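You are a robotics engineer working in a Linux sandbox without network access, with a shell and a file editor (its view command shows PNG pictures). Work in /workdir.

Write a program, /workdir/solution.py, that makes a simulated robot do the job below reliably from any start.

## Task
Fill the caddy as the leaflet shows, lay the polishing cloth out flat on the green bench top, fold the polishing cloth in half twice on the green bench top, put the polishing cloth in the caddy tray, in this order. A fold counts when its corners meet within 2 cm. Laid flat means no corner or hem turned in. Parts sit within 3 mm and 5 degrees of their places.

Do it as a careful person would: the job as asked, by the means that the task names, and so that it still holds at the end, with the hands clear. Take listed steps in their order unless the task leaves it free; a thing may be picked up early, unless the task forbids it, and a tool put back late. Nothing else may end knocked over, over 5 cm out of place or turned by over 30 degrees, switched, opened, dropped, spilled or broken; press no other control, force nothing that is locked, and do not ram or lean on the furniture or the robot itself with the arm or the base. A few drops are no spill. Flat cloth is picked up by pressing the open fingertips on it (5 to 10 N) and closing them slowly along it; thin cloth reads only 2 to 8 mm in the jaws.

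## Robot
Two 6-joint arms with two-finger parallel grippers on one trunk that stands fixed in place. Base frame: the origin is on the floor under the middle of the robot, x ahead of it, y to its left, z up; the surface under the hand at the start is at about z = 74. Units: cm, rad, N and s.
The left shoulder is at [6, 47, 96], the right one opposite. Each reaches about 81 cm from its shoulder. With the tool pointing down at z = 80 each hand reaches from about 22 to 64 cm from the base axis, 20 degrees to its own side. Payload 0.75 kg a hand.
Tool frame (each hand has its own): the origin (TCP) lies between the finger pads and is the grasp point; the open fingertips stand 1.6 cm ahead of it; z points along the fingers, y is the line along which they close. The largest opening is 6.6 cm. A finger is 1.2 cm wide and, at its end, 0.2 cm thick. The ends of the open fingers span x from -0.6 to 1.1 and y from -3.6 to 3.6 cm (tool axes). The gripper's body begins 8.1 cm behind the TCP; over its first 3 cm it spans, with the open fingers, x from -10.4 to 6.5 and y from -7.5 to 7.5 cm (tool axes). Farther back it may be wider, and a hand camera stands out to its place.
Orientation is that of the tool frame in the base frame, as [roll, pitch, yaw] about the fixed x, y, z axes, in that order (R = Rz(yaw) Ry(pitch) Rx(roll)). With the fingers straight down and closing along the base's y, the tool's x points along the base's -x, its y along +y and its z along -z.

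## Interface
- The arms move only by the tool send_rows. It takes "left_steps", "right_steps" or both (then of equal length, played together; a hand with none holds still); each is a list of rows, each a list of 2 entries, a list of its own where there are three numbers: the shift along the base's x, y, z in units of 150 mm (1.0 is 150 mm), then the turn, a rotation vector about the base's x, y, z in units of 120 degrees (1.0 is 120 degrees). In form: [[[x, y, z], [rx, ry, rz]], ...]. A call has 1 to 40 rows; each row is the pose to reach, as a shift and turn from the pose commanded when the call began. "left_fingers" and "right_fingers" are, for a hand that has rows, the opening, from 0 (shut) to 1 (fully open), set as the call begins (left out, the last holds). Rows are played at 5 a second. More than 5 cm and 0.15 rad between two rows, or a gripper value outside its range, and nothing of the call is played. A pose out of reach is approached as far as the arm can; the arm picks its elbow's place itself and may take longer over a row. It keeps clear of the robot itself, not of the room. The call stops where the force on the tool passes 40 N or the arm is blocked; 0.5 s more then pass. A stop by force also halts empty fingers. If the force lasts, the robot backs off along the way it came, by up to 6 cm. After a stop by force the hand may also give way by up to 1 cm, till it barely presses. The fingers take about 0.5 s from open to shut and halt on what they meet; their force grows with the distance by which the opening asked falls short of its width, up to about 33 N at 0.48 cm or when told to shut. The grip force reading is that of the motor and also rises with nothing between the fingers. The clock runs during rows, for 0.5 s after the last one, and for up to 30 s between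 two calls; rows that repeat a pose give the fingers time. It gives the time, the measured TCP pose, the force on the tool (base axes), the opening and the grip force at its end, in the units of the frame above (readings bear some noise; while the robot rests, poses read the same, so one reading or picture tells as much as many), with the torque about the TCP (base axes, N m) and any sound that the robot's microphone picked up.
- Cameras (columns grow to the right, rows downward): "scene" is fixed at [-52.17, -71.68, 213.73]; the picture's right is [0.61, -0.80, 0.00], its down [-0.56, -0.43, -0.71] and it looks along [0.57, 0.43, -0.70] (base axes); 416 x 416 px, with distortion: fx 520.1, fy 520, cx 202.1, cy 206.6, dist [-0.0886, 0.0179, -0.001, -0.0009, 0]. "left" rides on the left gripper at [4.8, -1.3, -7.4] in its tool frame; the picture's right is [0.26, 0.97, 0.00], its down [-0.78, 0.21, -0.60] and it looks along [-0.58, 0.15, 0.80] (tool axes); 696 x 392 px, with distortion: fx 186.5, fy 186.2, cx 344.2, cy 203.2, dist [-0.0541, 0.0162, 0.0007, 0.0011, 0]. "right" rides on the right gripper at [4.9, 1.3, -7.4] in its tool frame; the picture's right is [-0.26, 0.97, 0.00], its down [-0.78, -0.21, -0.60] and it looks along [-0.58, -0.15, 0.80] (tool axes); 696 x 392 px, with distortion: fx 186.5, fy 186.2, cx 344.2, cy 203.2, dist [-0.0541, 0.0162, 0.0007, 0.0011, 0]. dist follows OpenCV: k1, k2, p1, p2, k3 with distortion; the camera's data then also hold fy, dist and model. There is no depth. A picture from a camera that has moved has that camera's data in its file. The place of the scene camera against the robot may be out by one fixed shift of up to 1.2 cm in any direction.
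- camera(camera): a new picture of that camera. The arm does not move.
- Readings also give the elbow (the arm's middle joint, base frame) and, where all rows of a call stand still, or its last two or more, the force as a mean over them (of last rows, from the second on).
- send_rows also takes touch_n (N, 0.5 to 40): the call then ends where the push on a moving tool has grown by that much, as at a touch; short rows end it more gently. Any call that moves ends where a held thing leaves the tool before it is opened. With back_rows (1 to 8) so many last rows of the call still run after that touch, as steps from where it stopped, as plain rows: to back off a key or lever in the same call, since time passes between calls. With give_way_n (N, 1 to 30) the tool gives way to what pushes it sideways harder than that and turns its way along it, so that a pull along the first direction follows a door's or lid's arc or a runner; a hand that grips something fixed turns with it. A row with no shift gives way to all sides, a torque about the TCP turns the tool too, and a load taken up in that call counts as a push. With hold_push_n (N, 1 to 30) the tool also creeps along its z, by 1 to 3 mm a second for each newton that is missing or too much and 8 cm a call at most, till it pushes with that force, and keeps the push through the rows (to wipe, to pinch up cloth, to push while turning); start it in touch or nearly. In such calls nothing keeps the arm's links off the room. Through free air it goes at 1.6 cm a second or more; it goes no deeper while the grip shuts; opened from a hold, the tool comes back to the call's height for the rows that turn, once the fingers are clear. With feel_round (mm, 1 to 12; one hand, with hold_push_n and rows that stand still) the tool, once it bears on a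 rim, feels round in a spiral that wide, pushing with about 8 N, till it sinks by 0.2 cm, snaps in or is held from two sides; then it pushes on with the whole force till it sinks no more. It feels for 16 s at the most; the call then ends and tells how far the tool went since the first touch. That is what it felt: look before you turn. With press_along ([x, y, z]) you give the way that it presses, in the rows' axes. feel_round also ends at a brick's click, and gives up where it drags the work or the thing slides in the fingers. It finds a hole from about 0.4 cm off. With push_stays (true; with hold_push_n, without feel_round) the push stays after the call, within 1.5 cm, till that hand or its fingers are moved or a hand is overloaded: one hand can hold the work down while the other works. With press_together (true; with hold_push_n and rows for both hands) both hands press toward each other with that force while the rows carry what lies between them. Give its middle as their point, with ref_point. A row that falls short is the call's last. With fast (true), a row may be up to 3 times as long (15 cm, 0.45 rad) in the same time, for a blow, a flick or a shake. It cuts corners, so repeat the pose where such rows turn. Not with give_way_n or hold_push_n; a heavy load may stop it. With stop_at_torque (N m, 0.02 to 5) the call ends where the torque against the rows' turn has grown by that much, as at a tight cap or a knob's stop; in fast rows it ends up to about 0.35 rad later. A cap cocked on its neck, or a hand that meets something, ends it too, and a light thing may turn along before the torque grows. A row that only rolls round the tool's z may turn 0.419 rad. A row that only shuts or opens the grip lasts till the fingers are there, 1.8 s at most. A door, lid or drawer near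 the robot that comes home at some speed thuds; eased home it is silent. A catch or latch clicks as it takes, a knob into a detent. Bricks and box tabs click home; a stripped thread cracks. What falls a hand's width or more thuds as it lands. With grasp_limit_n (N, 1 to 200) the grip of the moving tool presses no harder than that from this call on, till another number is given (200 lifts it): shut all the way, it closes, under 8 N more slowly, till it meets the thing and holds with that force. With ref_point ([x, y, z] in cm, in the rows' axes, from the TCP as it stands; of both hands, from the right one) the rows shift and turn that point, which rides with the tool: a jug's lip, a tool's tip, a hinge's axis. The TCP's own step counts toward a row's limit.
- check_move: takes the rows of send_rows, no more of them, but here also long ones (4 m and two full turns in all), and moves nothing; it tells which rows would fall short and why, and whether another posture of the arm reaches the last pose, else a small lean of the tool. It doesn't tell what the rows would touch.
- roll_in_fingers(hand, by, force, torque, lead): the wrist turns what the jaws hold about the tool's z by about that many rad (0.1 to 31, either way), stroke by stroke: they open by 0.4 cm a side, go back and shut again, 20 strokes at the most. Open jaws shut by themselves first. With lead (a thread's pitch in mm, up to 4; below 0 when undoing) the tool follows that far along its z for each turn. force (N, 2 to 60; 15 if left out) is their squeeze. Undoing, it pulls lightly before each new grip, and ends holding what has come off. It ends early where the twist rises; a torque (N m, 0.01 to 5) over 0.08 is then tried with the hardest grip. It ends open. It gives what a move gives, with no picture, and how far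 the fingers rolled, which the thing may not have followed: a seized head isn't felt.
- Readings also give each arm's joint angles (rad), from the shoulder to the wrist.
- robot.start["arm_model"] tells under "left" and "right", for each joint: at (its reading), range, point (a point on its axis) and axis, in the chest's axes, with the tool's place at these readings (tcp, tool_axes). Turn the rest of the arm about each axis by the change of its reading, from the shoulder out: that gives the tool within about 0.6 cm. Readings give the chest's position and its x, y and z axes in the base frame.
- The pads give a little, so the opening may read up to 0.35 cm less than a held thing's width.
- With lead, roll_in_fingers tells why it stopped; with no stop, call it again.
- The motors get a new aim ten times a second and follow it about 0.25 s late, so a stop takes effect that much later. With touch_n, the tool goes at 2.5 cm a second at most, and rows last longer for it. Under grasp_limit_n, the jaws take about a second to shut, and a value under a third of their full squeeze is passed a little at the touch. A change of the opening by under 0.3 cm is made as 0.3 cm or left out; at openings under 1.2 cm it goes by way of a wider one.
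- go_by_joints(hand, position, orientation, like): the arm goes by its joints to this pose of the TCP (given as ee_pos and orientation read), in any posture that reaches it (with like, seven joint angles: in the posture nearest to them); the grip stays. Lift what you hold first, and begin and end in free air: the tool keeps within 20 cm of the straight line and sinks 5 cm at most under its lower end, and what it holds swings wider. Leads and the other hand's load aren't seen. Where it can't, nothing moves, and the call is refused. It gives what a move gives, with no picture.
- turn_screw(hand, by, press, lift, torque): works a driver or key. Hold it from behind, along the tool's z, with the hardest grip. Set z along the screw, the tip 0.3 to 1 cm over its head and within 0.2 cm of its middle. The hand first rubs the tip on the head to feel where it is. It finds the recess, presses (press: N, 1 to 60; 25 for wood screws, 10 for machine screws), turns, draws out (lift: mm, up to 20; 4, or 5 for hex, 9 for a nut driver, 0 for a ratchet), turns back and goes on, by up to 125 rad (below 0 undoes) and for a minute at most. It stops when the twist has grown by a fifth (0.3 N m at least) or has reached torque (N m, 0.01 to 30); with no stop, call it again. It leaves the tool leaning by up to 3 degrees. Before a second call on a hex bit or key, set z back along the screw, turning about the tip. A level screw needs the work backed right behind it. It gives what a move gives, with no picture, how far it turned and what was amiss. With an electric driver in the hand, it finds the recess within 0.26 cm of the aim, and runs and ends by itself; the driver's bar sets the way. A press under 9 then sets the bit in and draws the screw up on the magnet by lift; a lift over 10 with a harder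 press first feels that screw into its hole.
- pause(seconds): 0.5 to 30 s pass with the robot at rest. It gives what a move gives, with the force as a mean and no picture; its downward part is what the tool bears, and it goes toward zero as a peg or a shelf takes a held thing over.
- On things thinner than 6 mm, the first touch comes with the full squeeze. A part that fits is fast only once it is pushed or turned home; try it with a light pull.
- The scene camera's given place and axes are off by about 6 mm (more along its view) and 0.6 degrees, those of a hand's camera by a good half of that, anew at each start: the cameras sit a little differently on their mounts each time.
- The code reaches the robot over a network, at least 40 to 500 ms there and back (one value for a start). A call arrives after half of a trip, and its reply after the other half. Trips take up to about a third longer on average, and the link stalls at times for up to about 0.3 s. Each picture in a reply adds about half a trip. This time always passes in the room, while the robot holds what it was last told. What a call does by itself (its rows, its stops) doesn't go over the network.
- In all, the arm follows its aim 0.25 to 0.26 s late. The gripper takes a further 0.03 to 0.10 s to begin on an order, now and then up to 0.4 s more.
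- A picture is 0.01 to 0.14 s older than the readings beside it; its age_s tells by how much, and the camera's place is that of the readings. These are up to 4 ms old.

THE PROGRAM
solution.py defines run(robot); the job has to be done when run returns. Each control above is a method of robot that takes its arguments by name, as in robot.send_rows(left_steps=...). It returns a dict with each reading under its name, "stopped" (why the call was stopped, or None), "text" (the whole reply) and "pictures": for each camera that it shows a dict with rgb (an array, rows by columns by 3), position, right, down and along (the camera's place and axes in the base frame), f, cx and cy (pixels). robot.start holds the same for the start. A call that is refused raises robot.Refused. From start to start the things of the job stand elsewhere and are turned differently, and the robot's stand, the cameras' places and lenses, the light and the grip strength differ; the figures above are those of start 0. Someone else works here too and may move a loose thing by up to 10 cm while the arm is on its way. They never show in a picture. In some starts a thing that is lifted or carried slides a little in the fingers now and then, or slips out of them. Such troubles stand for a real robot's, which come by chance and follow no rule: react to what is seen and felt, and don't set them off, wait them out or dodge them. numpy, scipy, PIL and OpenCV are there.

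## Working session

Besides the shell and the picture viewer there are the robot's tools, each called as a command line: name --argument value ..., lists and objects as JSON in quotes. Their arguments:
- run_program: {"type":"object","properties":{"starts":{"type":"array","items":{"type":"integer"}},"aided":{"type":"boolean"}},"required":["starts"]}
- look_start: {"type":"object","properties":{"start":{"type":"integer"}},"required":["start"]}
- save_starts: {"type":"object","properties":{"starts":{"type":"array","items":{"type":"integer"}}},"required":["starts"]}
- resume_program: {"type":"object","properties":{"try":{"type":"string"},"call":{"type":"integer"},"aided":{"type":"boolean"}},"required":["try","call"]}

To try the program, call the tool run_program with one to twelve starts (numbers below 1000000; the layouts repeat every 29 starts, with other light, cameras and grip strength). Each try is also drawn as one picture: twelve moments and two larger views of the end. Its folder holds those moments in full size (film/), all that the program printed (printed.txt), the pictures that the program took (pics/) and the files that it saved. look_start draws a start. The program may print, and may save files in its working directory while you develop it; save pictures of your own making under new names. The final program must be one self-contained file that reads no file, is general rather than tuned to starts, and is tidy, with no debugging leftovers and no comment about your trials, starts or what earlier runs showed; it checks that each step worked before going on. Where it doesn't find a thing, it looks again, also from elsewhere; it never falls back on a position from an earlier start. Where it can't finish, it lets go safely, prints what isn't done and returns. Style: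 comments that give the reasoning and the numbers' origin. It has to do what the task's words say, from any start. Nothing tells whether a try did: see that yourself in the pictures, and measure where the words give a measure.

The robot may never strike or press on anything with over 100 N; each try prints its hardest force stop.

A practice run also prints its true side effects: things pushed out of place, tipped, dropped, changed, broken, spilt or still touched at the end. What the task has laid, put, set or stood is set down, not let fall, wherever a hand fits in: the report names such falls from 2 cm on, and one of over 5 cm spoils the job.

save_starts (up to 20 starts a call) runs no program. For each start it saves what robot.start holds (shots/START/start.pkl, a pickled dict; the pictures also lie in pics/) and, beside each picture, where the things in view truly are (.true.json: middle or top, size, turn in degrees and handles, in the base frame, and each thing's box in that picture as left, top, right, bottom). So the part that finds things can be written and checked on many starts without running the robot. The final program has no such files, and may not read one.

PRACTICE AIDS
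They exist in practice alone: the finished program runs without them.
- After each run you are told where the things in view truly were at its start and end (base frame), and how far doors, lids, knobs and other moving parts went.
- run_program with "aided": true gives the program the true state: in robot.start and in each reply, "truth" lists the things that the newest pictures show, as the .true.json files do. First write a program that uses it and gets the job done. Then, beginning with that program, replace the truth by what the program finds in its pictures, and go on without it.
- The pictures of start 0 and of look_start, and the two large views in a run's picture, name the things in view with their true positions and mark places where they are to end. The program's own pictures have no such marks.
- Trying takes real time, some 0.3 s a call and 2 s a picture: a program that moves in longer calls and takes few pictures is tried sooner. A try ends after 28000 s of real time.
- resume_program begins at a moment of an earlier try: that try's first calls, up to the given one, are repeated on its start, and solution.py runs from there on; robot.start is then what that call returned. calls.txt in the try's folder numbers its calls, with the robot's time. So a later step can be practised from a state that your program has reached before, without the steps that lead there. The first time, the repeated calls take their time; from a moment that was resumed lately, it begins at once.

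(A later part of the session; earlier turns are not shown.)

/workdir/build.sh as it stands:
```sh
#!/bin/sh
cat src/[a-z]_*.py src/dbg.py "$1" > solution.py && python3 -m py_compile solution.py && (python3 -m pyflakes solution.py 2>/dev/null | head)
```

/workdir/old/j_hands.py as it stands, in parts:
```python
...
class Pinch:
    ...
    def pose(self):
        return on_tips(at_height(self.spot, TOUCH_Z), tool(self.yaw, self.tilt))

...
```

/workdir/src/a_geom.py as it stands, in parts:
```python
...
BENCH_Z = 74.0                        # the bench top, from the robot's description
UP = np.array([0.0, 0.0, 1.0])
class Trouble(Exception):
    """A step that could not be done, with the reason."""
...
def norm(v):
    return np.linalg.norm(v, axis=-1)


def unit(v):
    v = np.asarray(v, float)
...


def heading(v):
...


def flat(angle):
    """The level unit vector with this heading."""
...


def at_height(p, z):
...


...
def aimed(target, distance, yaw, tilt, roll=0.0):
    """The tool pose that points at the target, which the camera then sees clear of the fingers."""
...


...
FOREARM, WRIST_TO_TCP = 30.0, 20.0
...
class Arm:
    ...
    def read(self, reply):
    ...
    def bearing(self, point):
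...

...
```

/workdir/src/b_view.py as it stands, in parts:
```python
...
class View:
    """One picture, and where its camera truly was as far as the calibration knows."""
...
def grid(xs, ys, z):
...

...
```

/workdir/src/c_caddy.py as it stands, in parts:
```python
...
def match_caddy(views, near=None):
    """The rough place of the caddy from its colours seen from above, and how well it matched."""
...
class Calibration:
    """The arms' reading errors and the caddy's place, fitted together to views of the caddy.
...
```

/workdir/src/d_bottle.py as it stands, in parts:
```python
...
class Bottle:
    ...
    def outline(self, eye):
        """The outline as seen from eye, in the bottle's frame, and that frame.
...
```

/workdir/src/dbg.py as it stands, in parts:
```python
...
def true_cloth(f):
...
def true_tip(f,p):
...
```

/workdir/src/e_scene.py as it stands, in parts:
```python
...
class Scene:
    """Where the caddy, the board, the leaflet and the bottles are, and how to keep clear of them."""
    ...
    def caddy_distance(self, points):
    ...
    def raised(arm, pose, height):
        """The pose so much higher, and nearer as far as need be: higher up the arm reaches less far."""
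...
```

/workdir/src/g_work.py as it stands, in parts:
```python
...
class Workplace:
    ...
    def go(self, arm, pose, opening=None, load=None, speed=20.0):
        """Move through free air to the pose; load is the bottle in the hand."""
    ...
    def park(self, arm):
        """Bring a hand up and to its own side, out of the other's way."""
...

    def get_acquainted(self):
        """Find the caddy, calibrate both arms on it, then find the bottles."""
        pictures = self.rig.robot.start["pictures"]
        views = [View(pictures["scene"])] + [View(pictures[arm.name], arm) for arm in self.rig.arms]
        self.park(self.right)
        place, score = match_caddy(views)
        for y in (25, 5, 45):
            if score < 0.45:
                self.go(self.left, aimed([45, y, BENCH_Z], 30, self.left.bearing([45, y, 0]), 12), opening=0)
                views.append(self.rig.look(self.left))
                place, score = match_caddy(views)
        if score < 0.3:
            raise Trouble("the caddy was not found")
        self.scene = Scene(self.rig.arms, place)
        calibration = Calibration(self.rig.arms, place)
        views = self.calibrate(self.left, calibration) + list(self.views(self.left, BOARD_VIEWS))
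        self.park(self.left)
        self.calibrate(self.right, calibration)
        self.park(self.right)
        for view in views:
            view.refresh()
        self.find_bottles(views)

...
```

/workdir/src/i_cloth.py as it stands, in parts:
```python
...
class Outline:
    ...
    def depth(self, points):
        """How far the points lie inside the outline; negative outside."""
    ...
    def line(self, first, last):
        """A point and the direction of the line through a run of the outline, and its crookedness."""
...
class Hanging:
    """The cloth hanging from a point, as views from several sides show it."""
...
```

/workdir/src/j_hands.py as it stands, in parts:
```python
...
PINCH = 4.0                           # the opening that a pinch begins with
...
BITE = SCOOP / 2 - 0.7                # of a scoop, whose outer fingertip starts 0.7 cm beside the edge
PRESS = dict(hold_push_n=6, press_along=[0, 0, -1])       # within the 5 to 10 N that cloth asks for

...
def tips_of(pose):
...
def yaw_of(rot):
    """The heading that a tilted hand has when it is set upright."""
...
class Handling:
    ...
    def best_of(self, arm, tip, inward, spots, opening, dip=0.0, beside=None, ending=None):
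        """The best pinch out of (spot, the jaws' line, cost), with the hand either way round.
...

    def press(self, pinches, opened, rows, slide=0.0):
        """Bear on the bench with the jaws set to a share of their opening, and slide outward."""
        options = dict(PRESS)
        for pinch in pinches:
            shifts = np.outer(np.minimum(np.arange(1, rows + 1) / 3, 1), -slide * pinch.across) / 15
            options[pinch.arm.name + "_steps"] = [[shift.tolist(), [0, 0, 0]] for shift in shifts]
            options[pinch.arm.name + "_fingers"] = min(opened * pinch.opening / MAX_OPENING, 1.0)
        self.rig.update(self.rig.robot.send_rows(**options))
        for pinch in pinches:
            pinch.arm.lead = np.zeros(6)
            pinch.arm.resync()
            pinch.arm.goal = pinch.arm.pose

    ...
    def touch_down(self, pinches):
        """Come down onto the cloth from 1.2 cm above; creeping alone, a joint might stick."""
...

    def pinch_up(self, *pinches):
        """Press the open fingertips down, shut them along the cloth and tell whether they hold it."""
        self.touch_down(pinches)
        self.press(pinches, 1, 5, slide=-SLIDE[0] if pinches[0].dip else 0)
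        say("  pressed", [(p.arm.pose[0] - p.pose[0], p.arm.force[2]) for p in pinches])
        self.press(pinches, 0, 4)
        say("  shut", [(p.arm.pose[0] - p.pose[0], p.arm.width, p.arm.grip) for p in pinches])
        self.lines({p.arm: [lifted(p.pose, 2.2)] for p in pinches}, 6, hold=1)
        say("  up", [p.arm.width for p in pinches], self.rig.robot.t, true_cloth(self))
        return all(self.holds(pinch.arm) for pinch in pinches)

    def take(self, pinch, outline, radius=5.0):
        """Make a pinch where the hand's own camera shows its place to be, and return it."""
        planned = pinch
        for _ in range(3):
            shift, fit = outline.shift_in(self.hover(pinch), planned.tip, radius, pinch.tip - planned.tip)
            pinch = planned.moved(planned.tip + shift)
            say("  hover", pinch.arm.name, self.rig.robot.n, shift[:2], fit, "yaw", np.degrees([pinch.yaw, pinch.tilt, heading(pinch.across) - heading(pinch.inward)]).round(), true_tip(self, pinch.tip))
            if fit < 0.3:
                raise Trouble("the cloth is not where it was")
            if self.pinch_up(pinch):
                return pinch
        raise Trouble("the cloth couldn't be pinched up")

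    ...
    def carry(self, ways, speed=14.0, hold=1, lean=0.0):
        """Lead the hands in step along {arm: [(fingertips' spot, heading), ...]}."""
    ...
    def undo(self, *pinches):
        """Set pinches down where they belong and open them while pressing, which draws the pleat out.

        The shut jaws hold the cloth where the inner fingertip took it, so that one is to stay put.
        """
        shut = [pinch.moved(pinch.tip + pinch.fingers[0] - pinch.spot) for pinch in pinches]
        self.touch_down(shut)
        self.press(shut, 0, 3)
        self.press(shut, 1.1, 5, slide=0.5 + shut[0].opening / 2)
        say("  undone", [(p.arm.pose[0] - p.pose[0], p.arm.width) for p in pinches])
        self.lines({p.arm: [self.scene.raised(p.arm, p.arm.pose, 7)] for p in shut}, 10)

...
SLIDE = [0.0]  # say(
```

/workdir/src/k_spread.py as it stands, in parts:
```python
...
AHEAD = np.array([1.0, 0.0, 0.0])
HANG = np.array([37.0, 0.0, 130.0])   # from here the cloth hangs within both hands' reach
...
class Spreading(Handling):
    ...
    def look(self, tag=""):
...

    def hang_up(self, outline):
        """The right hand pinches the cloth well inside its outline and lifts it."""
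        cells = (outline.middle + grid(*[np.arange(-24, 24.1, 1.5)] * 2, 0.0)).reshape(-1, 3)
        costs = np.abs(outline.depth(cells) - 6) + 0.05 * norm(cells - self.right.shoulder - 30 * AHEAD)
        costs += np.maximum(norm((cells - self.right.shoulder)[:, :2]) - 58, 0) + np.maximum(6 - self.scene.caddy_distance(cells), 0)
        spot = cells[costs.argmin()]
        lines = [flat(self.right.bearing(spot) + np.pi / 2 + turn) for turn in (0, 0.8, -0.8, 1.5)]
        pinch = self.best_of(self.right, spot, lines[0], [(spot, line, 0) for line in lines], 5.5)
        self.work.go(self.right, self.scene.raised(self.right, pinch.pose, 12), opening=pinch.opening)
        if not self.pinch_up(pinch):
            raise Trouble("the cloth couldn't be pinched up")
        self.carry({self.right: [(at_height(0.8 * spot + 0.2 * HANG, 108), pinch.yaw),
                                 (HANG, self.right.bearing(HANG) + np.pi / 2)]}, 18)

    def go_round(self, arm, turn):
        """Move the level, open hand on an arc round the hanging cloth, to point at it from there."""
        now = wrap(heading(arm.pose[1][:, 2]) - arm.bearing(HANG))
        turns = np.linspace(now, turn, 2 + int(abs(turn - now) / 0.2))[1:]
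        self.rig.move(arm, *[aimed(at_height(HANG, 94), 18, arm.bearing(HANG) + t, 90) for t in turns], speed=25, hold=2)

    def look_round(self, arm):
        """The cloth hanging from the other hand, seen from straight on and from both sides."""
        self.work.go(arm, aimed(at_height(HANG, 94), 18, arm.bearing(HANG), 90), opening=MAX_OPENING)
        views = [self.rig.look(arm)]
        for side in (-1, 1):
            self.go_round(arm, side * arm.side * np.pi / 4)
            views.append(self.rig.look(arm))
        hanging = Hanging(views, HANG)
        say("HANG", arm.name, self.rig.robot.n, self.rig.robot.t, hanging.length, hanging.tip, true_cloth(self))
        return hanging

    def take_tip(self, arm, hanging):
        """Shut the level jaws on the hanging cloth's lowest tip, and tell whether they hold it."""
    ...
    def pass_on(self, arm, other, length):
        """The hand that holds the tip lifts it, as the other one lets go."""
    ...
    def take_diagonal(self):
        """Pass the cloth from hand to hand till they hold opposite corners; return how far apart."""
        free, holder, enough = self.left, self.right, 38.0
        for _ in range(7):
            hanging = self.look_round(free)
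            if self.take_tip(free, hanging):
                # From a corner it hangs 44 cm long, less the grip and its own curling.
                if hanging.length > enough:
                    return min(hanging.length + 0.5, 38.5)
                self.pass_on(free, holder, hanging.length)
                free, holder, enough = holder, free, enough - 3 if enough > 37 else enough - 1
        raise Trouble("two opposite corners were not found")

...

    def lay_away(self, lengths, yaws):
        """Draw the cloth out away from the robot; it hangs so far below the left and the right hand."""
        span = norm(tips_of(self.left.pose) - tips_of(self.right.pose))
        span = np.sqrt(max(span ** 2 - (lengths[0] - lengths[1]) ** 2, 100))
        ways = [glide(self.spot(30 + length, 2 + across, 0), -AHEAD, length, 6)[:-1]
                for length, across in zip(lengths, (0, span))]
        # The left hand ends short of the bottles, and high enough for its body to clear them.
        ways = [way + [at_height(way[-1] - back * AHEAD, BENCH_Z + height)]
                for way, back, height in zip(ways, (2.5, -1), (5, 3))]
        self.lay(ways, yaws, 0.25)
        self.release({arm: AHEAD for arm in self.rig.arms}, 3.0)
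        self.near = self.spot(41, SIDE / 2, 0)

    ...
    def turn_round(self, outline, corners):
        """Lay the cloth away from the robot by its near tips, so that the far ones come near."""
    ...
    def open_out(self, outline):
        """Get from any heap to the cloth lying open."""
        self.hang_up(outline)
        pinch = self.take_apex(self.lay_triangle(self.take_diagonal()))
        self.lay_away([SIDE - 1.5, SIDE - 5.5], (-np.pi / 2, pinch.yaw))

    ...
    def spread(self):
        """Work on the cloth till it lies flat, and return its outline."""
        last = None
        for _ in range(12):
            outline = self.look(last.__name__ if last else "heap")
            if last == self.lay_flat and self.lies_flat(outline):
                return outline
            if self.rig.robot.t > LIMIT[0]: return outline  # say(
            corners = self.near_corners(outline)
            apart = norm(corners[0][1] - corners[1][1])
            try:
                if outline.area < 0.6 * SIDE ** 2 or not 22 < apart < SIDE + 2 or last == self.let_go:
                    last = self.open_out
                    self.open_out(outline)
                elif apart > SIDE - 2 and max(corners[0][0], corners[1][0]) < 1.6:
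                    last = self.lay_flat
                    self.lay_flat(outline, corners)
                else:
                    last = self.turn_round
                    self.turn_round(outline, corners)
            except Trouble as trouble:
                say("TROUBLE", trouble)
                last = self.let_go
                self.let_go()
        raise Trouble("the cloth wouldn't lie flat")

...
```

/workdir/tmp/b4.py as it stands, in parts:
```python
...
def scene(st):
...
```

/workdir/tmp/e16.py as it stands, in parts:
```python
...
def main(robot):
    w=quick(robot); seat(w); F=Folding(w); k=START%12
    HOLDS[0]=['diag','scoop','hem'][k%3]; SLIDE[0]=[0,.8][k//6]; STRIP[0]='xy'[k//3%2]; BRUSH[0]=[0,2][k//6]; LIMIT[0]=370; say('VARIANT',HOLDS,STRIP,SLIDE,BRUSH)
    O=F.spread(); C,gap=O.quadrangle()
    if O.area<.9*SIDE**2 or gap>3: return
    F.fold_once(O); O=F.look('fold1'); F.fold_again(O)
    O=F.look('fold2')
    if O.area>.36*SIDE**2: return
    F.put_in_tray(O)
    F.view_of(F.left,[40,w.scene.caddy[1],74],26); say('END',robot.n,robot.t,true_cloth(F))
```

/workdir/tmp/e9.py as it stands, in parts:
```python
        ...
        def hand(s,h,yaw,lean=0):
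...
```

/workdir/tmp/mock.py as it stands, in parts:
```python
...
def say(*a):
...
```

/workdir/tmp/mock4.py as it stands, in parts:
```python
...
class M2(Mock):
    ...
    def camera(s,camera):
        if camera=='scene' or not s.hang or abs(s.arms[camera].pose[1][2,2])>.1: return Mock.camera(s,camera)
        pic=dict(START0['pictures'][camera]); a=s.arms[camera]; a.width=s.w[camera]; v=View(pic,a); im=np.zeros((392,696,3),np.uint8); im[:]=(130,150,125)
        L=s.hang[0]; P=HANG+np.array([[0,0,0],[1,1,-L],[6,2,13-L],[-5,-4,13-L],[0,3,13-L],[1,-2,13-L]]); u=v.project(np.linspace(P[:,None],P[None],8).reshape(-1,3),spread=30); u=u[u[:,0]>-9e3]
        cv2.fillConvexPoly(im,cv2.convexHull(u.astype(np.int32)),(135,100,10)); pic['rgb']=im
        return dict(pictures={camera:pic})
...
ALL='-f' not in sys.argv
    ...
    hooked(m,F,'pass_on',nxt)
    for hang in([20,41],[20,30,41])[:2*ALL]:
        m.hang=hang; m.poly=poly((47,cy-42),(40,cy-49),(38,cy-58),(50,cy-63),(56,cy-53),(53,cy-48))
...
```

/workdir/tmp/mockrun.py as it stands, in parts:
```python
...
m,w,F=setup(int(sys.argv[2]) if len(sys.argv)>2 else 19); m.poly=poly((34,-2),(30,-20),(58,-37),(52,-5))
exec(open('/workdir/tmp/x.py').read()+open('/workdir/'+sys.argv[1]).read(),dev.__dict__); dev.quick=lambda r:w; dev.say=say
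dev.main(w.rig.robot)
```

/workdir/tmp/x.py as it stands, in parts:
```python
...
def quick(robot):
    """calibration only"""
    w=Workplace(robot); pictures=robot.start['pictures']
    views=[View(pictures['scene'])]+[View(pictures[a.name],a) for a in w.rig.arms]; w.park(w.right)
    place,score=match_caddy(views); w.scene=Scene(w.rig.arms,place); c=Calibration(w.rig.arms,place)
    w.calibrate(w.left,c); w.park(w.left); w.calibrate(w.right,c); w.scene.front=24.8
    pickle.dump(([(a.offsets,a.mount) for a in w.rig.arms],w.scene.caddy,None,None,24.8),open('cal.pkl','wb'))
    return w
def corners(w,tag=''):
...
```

```bash
cd /workdir
python3 - <<'E'
import re
def sub(f,a,b):
    s=open(f).read(); assert s.count(a)==1,(f,a,s.count(a)); open(f,'w').write(s.replace(a,b))
f='src/g_work.py'
sub(f,'''    def get_acquainted(self):
        """Find the caddy, calibrate both arms on it, then find the bottles."""
        pictures = self.rig.robot.start["pictures"]
        views = [View(pictures["scene"])] + [View(pictures[arm.name], arm) for arm in self.rig.arms]
        self.park(self.right)
        place, score = match_caddy(views)
        for y in (25, 5, 45):
            if score < 0.45:
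                self.go(self.left, aimed([45, y, BENCH_Z], 30, self.left.bearing([45, y, 0]), 12), opening=0)
                views.append(self.rig.look(self.left))
                place, score = match_caddy(views)
        if score < 0.3:
            raise Trouble("the caddy was not found")
        self.scene = Scene(self.rig.arms, place)
        calibration = Calibration(self.rig.arms, place)
''','''    def find_caddy(self):
        """The caddy's rough place, from the first pictures and as many more as it takes."""
        pictures = self.rig.robot.start["pictures"]
        views = [View(pictures["scene"])] + [View(pictures[arm.name], arm) for arm in self.rig.arms]
        self.park(self.right)
        for y, enough in ((None, 0.75), (22, 0.55), (5, 0.5), (45, 0.3)):
            if y:
                self.go(self.left, aimed([45, y, BENCH_Z], 30, self.left.bearing([45, y, 0]), 12), opening=0)
                views.append(self.rig.look(self.left))
            place, score = match_caddy(views)
            if score > enough:
                return place
        raise Trouble("the caddy was not found")

    def get_acquainted(self):
        """Find the caddy, calibrate both arms on it, then find the bottles."""
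        self.scene = Scene(self.rig.arms, self.find_caddy())
        calibration = Calibration(self.rig.arms, self.scene.caddy)
''')
sub('tmp/x.py','''pictures=robot.start['pictures']
    views=[View(pictures['scene'])]+[View(pictures[a.name],a) for a in w.rig.arms]; w.park(w.right)
    place,score=match_caddy(views); w.scene''','''place=w.find_caddy(); w.scene''')
f='src/j_hands.py'
sub(f,'hold_push_n=6,','hold_push_n=7,')
sub(f,'''    def press(self, pinches, opened, rows, slide=0.0):
        """Bear on the bench with the jaws set to a share of their opening, and slide outward."""
        options = dict(PRESS)
        for pinch in pinches:
            shifts = np.outer(np.minimum(np.arange(1, rows + 1) / 3, 1), -slide * pinch.across) / 15
            options[pinch.arm.name + "_steps"] = [[shift.tolist(), [0, 0, 0]] for shift in shifts]
''','''    def press(self, pinches, opened, rows, slide=0.0, dips=(0.0, 0.0)):
        """Bear on the bench with the jaws set to a share of their opening, sliding outward by slide.

        The hands lean farther outward by dips, about their wrists, whose joints stick least.
        """
        options = dict(PRESS)
        for pinch, dip in zip(pinches, dips):
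            turn = np.cross(pinch.across, UP) * dip
            shift = np.cross(turn, pinch.pose[1][:, 2] * WRIST_TO_TCP)
            options[pinch.arm.name + "_steps"] = [
                [((shift - slide * pinch.across * min(row / 3, 1)) / 15).tolist(), (turn / np.radians(120)).tolist()]
                for row in range(1, rows + 1)]
''')
sub(f,'''    def pinch_up(self, *pinches):
        """Press the open fingertips down, shut them along the cloth and tell whether they hold it."""
        self.touch_down(pinches)
        self.press(pinches, 1, 5, slide=-SLIDE[0] if pinches[0].dip else 0)
''','''    def level(self, pinches, opened, bias=0.0):
        """Bear on the bench with both fingertips: a degree off level, one is above the thin cloth."""
        for rows in (4, 3, 3, 3):
            lines = [p.arm.pose[1][:, 1] * np.sign(p.arm.pose[1][:, 1] @ p.across) for p in pinches]
            lacks = np.array([p.dip + bias - np.arcsin(line[2]) for p, line in zip(pinches, lines)])
            say("   level", np.degrees(lacks))
            if rows == 3 and np.abs(lacks).max() < 0.005:
                break
            self.press(pinches, opened, rows, dips=lacks * (np.abs(lacks) > 0.003))

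    def pinch_up(self, *pinches, bias=0.0):
        """Press the open fingertips down, shut them along the cloth and tell whether they hold it."""
        self.touch_down(pinches)
        if pinches[0].dip:
            self.press(pinches, 1, 5, slide=-SLIDE[0])
        else:
            self.level(pinches, 1, bias)
''')
sub(f,'''        for _ in range(3):
            shift, fit = outline.shift_in''','''        for bias in (0, 0.01, -0.01):       # the calibration may leave the hand half a degree off
            shift, fit = outline.shift_in''')
sub(f,"if self.pinch_up(pinch):\n                return pinch","if self.pinch_up(pinch, bias=bias):\n                return pinch")
sub(f,"        self.press(shut, 0, 3)\n","        self.level(shut, 0)\n")
f='src/k_spread.py'
s=open(f).read()
a=s.index('    def hang_up'); b=s.index('    def go_round')
s=s[:a]+'''    def hang_up(self, outline):
        """The right hand pinches the cloth near a tip of its outline, and lifts it."""
        cells = (outline.middle + grid(*[np.arange(-24, 24.1, 0.75)] * 2, 0.0)).reshape(-1, 3)
        tips = np.array([tip for _, tip, _, _ in outline.corners()] or [outline.middle])
        costs = 3 * np.maximum(2.8 - outline.depth(cells), 0) + norm(cells[:, None] - tips).min(1)
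        costs += np.maximum(norm((cells - self.right.shoulder)[:, :2]) - 56, 0) - 0.5 * norm(cells - outline.middle)
        costs += 3 * np.maximum(6 - self.scene.caddy_distance(cells), 0) + 3 * np.maximum(self.scene.front + 4 - cells[:, 0], 0)
        spot = cells[costs.argmin()]
        inward = unit(outline.middle - spot + 0.01 * AHEAD)
        lines = [(spot, flat(heading(inward) + turn), abs(turn)) for turn in (0, 0.5, -0.5, 1, -1)]
        pinch = self.best_of(self.right, spot, inward, lines, 5.0)
        self.work.go(self.right, self.scene.raised(self.right, pinch.pose, 12), opening=pinch.opening)
        say("  heap", true_tip(self, spot))
        if not self.pinch_up(pinch):
            raise Trouble("the cloth couldn't be pinched up")
        self.carry({self.right: [(at_height(0.8 * spot + 0.2 * HANG, 108), pinch.yaw),
                                 (HANG, self.right.bearing(HANG) + np.pi / 2)]}, 18)

'''+s[b:]
open(f,'w').write(s)
sub(f,'''    def look_round(self, arm):
        """The cloth hanging from the other hand, seen from straight on and from both sides."""''','''    def look_round(self, arm, holder):
        """The cloth hanging from the other hand, seen from straight on and from both sides."""''')
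sub(f,'''        hanging = Hanging(views, HANG)
        say("HANG", arm.name, self.rig.robot.n, self.rig.robot.t, hanging.length, hanging.tip, true_cloth(self))
        return hanging
''','''        hanging = Hanging(views, tips_of(holder.pose))
        say("HANG", arm.name, self.rig.robot.n, self.rig.robot.t, hanging.length, hanging.tip, true_cloth(self))
        if hanging.tip[2] < 102.5 or holder.pose[0][2] < HANG[2] - 5:
            return hanging
        # Seen from far below, a tip can't be told from what hangs in front of it.
        self.carry({holder: [(HANG - 12 * UP, yaw_of(holder.pose[1]))]})
        return self.look_round(arm, holder)
''')
sub(f,'''        free, holder, enough = self.left, self.right, 38.0
        for _ in range(7):
            hanging = self.look_round(free)
            if self.take_tip(free, hanging):
                # From a corner it hangs 44 cm long, less the grip and its own curling.
                if hanging.length > enough:
                    return min(hanging.length + 0.5, 38.5)
                self.pass_on(free, holder, hanging.length)
                free, holder, enough = holder, free, enough - 3 if enough > 37 else enough - 1
''','''        free, holder = self.left, self.right
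        for enough in (35, 35, 34, 33, 32, 32):
            hanging = self.look_round(free, holder)
            if self.take_tip(free, hanging):
                # From a corner it hangs 44 cm long, less the grip and its own curling.
                if hanging.length > enough:
                    return min(hanging.length + 0.5, 38.5)
                self.pass_on(free, holder, hanging.length)
                free, holder = holder, free
''')
sub(f,"span = np.sqrt(max(span ** 2 - (lengths[0] - lengths[1]) ** 2, 100))","span = np.sqrt(max(span, least) ** 2 - (lengths[0] - lengths[1]) ** 2)")
sub(f,'''    def lay_away(self, lengths, yaws):
        """Draw the cloth out away from the robot; it hangs so far below the left and the right hand."""''','''    def lay_away(self, lengths, yaws, least=10.0):
        """Draw the cloth out away from the robot; it hangs so far below the left and the right hand.

        The hands stay as far apart as they are, but no less than least.
        """''')
sub(f,"(2.5, -1), (5, 3))","(2.5, -3.5), (5, 3))")
sub(f,"(-np.pi / 2, pinch.yaw))","(-np.pi / 2, pinch.yaw), 23.5)")
sub(f,'''        last = None
        for _ in range(12):''','''        last, troubles = None, 0
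        for _ in range(14):''')
sub(f,"or last == self.let_go:","or troubles > 1:")
sub(f,'''                    self.turn_round(outline, corners)
            except Trouble as trouble:
                say("TROUBLE", trouble)
                last = self.let_go
''','''                    self.turn_round(outline, corners)
                troubles = 0
            except Trouble as trouble:
                say("TROUBLE", trouble)
                last, troubles = self.let_go, troubles + 1
''')
sub('tmp/e16.py','LIMIT[0]=370','LIMIT[0]=345')
sub('tmp/mock4.py','P=HANG+np.array','P=tips_of(s.arms["left" if camera=="right" else "right"].pose)+np.array')
sub('tmp/mock4.py','for hang in([20,41],[20,30,41])','for hang in([37],[20,41],[28,30,41])')
sub('tmp/mock4.py','[:2*ALL]','[:3*ALL]')
E
cat tmp/mock.py; cd tmp; python3 mock4.py 14 19 29 2>&1 | tail -120
```

```text
import sys; sys.path.insert(0,'/workdir/tmp')
from dev import *
import warnings; warnings.simplefilter('ignore')
os.makedirs('/tmp/mock',exist_ok=True); os.chdir('/tmp/mock')
import dev
exec(open('/workdir/src/dbg.py').read(),dev.__dict__)
from dev import *
QUIET=[False]
def say(*a):
    if not QUIET[0]: print(*[dev._f(x) for x in a])
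dev.say=say
class Mock:
    Refused=RuntimeError
    def __init__(s):
        s.start=START0; s.arms={n:Arm(n,START0) for n in('left','right')}; s.t=0; s.poly=None; s.minq4=9; s.on=None; s.w={'left':6.6,'right':6.6}; s.scene=None; s.gap=99
    def reply(s):
        r=dict(stopped=None,text='',time_s=s.t,truth=[dict(name='care caddy',centre=[44.3,s.scene.caddy[1],75],yaw=-90),dict(name='polishing',own_corners=s.poly[:4].tolist(),lies_open=1,top_z=74)] if s.poly is not None else [])
        for n,a in s.arms.items():
            p,R=a.pose; r.update({n+'_ee_pos':p,n+'_orientation':Rotation.from_matrix(R).as_euler('xyz'),n+'_joint angles':np.insert(a.q,2,0),n+'_gripper_width':s.w[n],n+'_grip_force':20,n+'_force':[0,0,9]})
        return r
    def send_rows(s,**k):
        base={}; msgs={}
        for n,a in s.arms.items():
            if n+'_fingers' in k: s.w[n]=k[n+'_fingers']*6.6 or (.2 if a.pose[0][2]<79 or s.w[n]==.2 else 0)
            if n+'_steps' in k: base[n]=a.pose; rows=len(k[n+'_steps']); assert rows<=40
        def warn(key,v,*a):
            if key not in msgs or v<msgs[key][0]: msgs[key]=(round(v,1),*a)
        for i in range(rows):
            for n,(p,R) in base.items():
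                a=s.arms[n]; d,r=k[n+'_steps'][i]
                q=a.inverse((p+np.array(d)*15,rot_of(np.array(r)*D(120))@R),a.q)
                if q is None: warn('unreachable '+n,0,p+np.array(d)*15); continue
                if np.abs(q-a.q).max()>.45: warn('jump '+n,-np.abs(q-a.q).max(),a.q,q,a.pose[0])
                if (q<a.limits[:,0]+.03).any() or (q>a.limits[:,1]-.03).any(): warn('limit '+n,0,q)
                a.q=q
                if s.scene:
                    b=hand_balls(s.w[n]); g=s.scene.clearance([a.pose],b[b[:,2]<-3])[0]
                    if g<1: warn('gap '+n,g,a.pose[0])
            b=hand_balls(3); A=[x.pose[0]+b[:,:3]@x.pose[1].T for x in s.arms.values()]; g=(norm(A[0][:,None]-A[1])-b[:,3]-b[:,3:]).min()
            if g<2: warn('hands',g,a.pose[0])
        for key,v in msgs.items(): print('  MOCK',key,*v)
        s.t+=rows/5+.7; return s.reply()
    def camera(s,camera):
        pic=dict(START0['pictures'][camera])
        if camera!='scene':
            a=s.arms[camera]; a.width=s.w[camera]; v=View(pic,a); im=np.zeros((392,696,3),np.uint8); im[:]=(130,150,125)
            u=v.project(np.linspace(s.poly,np.roll(s.poly,-1,0),30).transpose(1,0,2).reshape(-1,3),spread=30); u=u[u[:,0]>-9e3]
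            if len(u): cv2.fillPoly(im,[(u*16).astype(np.int32)],(235,180,40),cv2.LINE_AA,4)
            pic['rgb']=im
        return dict(pictures={camera:pic})
def poly(*p): return np.c_[np.array(p,float),np.full(len(p),74.1)]
def rect(x0,x1,y0,y1): return poly((x0,y0),(x0,y1),(x1,y1),(x1,y0))
def setup(cy):
    m=Mock(); w=Workplace(Spy(m))
    for a in w.rig.arms: a.friction*=0
    w.scene=m.scene=Scene(w.rig.arms,np.array([44.3,cy,0])); w.scene.front=24.8; w.scene.leaflet=np.array([67,cy,0.])
    for b in w.scene.bottles: b.base,b.axis=w.scene.hole(b),UP
    w.park(w.right); return m,w,Folding(w)
def hooked(m,F,name,after):
    f=getattr(F,name)
    def g(*a,**k):
        r=f(*a,**k); after(*a); return r
    setattr(F,name,g)
if __name__=='__main__':
  for cy in map(int,sys.argv[1:]):
    print('=====',cy); m,w,F=setup(cy); e=F.edge
    def apex(ways):
        if list(ways)==[F.right] and m.w['left']==.2: m.poly=poly((34,e-25),(50,e-38),(57,e-30),(48,e-2))
    hooked(m,F,'release',apex)
    for P in (poly((47,cy-42),(40,cy-49),(38,cy-58),(50,cy-63),(56,cy-53),(53,cy-48)), poly((32,e-4),(37,e-19),(60,e-32),(64,e-29),(61,e-15),(46,e+.5)),poly((36,e-8),(41,e-23),(60,e-32),(65,e-29),(64,e-19),(50,e-3.5)),poly((28,e),(28,e-31),(59,e-31),(59,e-6),(52,e))):
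        m.poly=P; t=time.time(); O=F.look('x'); t1=time.time(); F.spread_more(O,0); print('cpu',t1-t,time.time()-t1)
    F.release=lambda *a:Handling.release(F,*a)
    m.poly=rect(27,58.5,e,e-31.5); O=F.look('f'); F.fold_once(O,O.quadrangle()[0])
    m.poly=rect(29.3,45,e,e-31.5); O=F.look('1'); C=O.quadrangle()[0]; F.fold_again(O,C,6); F.flip(O,C)
    for P in (rect(27.5,43.3,e,e-16),rect(29.3,45,e-2,e-18)):
        m.poly=P; O=F.look('2'); F.put_in_tray(O,O.quadrangle()[0]); print(m.t)
===== 14
-- open_out 4
  MOCK hands 1.3 [ 44.55 -21.61  83.84]
cpu 1.7539775371551514
-- open_out 100
  MOCK hands 1.9 [ 36.99 -16.77 108.72]
  MOCK hands 1.2 [ 44.57 -21.49  83.85]
cpu 2.550536632537842
-- open_out 249
  MOCK hands 1.2 [ 44.57 -21.49  83.85]
cpu 2.8136773109436035
-- diag 421
-- diag 483
-- scoop 546
-- scoop 607
  MOCK hands 1.3 [ 35.26 -30.12  85.75]
-- hem 667
-- hem 726
-- turn 787
-- turn 843
-- fold1x 900
-- fold2 951
-- fold2 985
-- tray 1013
-- end 1051
-- fold1y 1051
-- fold2 1095
-- fold2 1124
-- tray 1154
-- end 1189
===== 19
-- open_out 4
  MOCK hands 1.4 [ 44.11 -17.87  86.68]
cpu 1.625566005706787
-- open_out 98
  MOCK hands 1.9 [ 36.99 -16.77 108.72]
  MOCK hands 1.4 [ 44.21 -17.83  86.7 ]
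cpu 2.311948299407959
-- open_out 243
  MOCK hands 1.4 [ 44.21 -17.83  86.7 ]
cpu 2.7264280319213867
-- diag 412
-- diag 471
-- scoop 533
-- scoop 592
-- hem 650
  MOCK hands 1.7 [ 38.31 -18.1   92.62]
-- hem 708
-- turn 767
-- turn 823
-- fold1x 881
-- fold2 931
-- fold2 966
-- tray 994
-- end 1033
-- fold1y 1033
-- fold2 1080
-- fold2 1109
-- tray 1138
-- end 1174
===== 29
-- open_out 4
  MOCK hands 1.4 [ 44.11 -17.87  86.68]
cpu 1.6901016235351562
-- open_out 98
  MOCK hands 1.9 [ 36.99 -16.77 108.72]
  MOCK hands 1.4 [ 44.21 -17.83  86.7 ]
cpu 2.571620225906372
-- open_out 245
  MOCK hands 1.4 [ 44.21 -17.83  86.7 ]
cpu 2.988353967666626
-- diag 416
-- diag 476
-- scoop 537
-- scoop 596
-- hem 654
  MOCK hands 1.7 [ 38.31 -18.1   92.62]
-- hem 712
-- turn 771
-- turn 827
-- fold1x 885
-- fold2 936
-- fold2 970
-- tray 999
-- end 1038
-- fold1y 1038
-- fold2 1086
-- fold2 1114
-- tray 1144
-- end 1181
```

```bash
cd /workdir; cat tmp/x.py tmp/e16.py > tmp/e.py; ./build.sh tmp/e.py; python3 -c "import ast;ast.parse(open('solution.py').read())"
```

```text
(no output)
```

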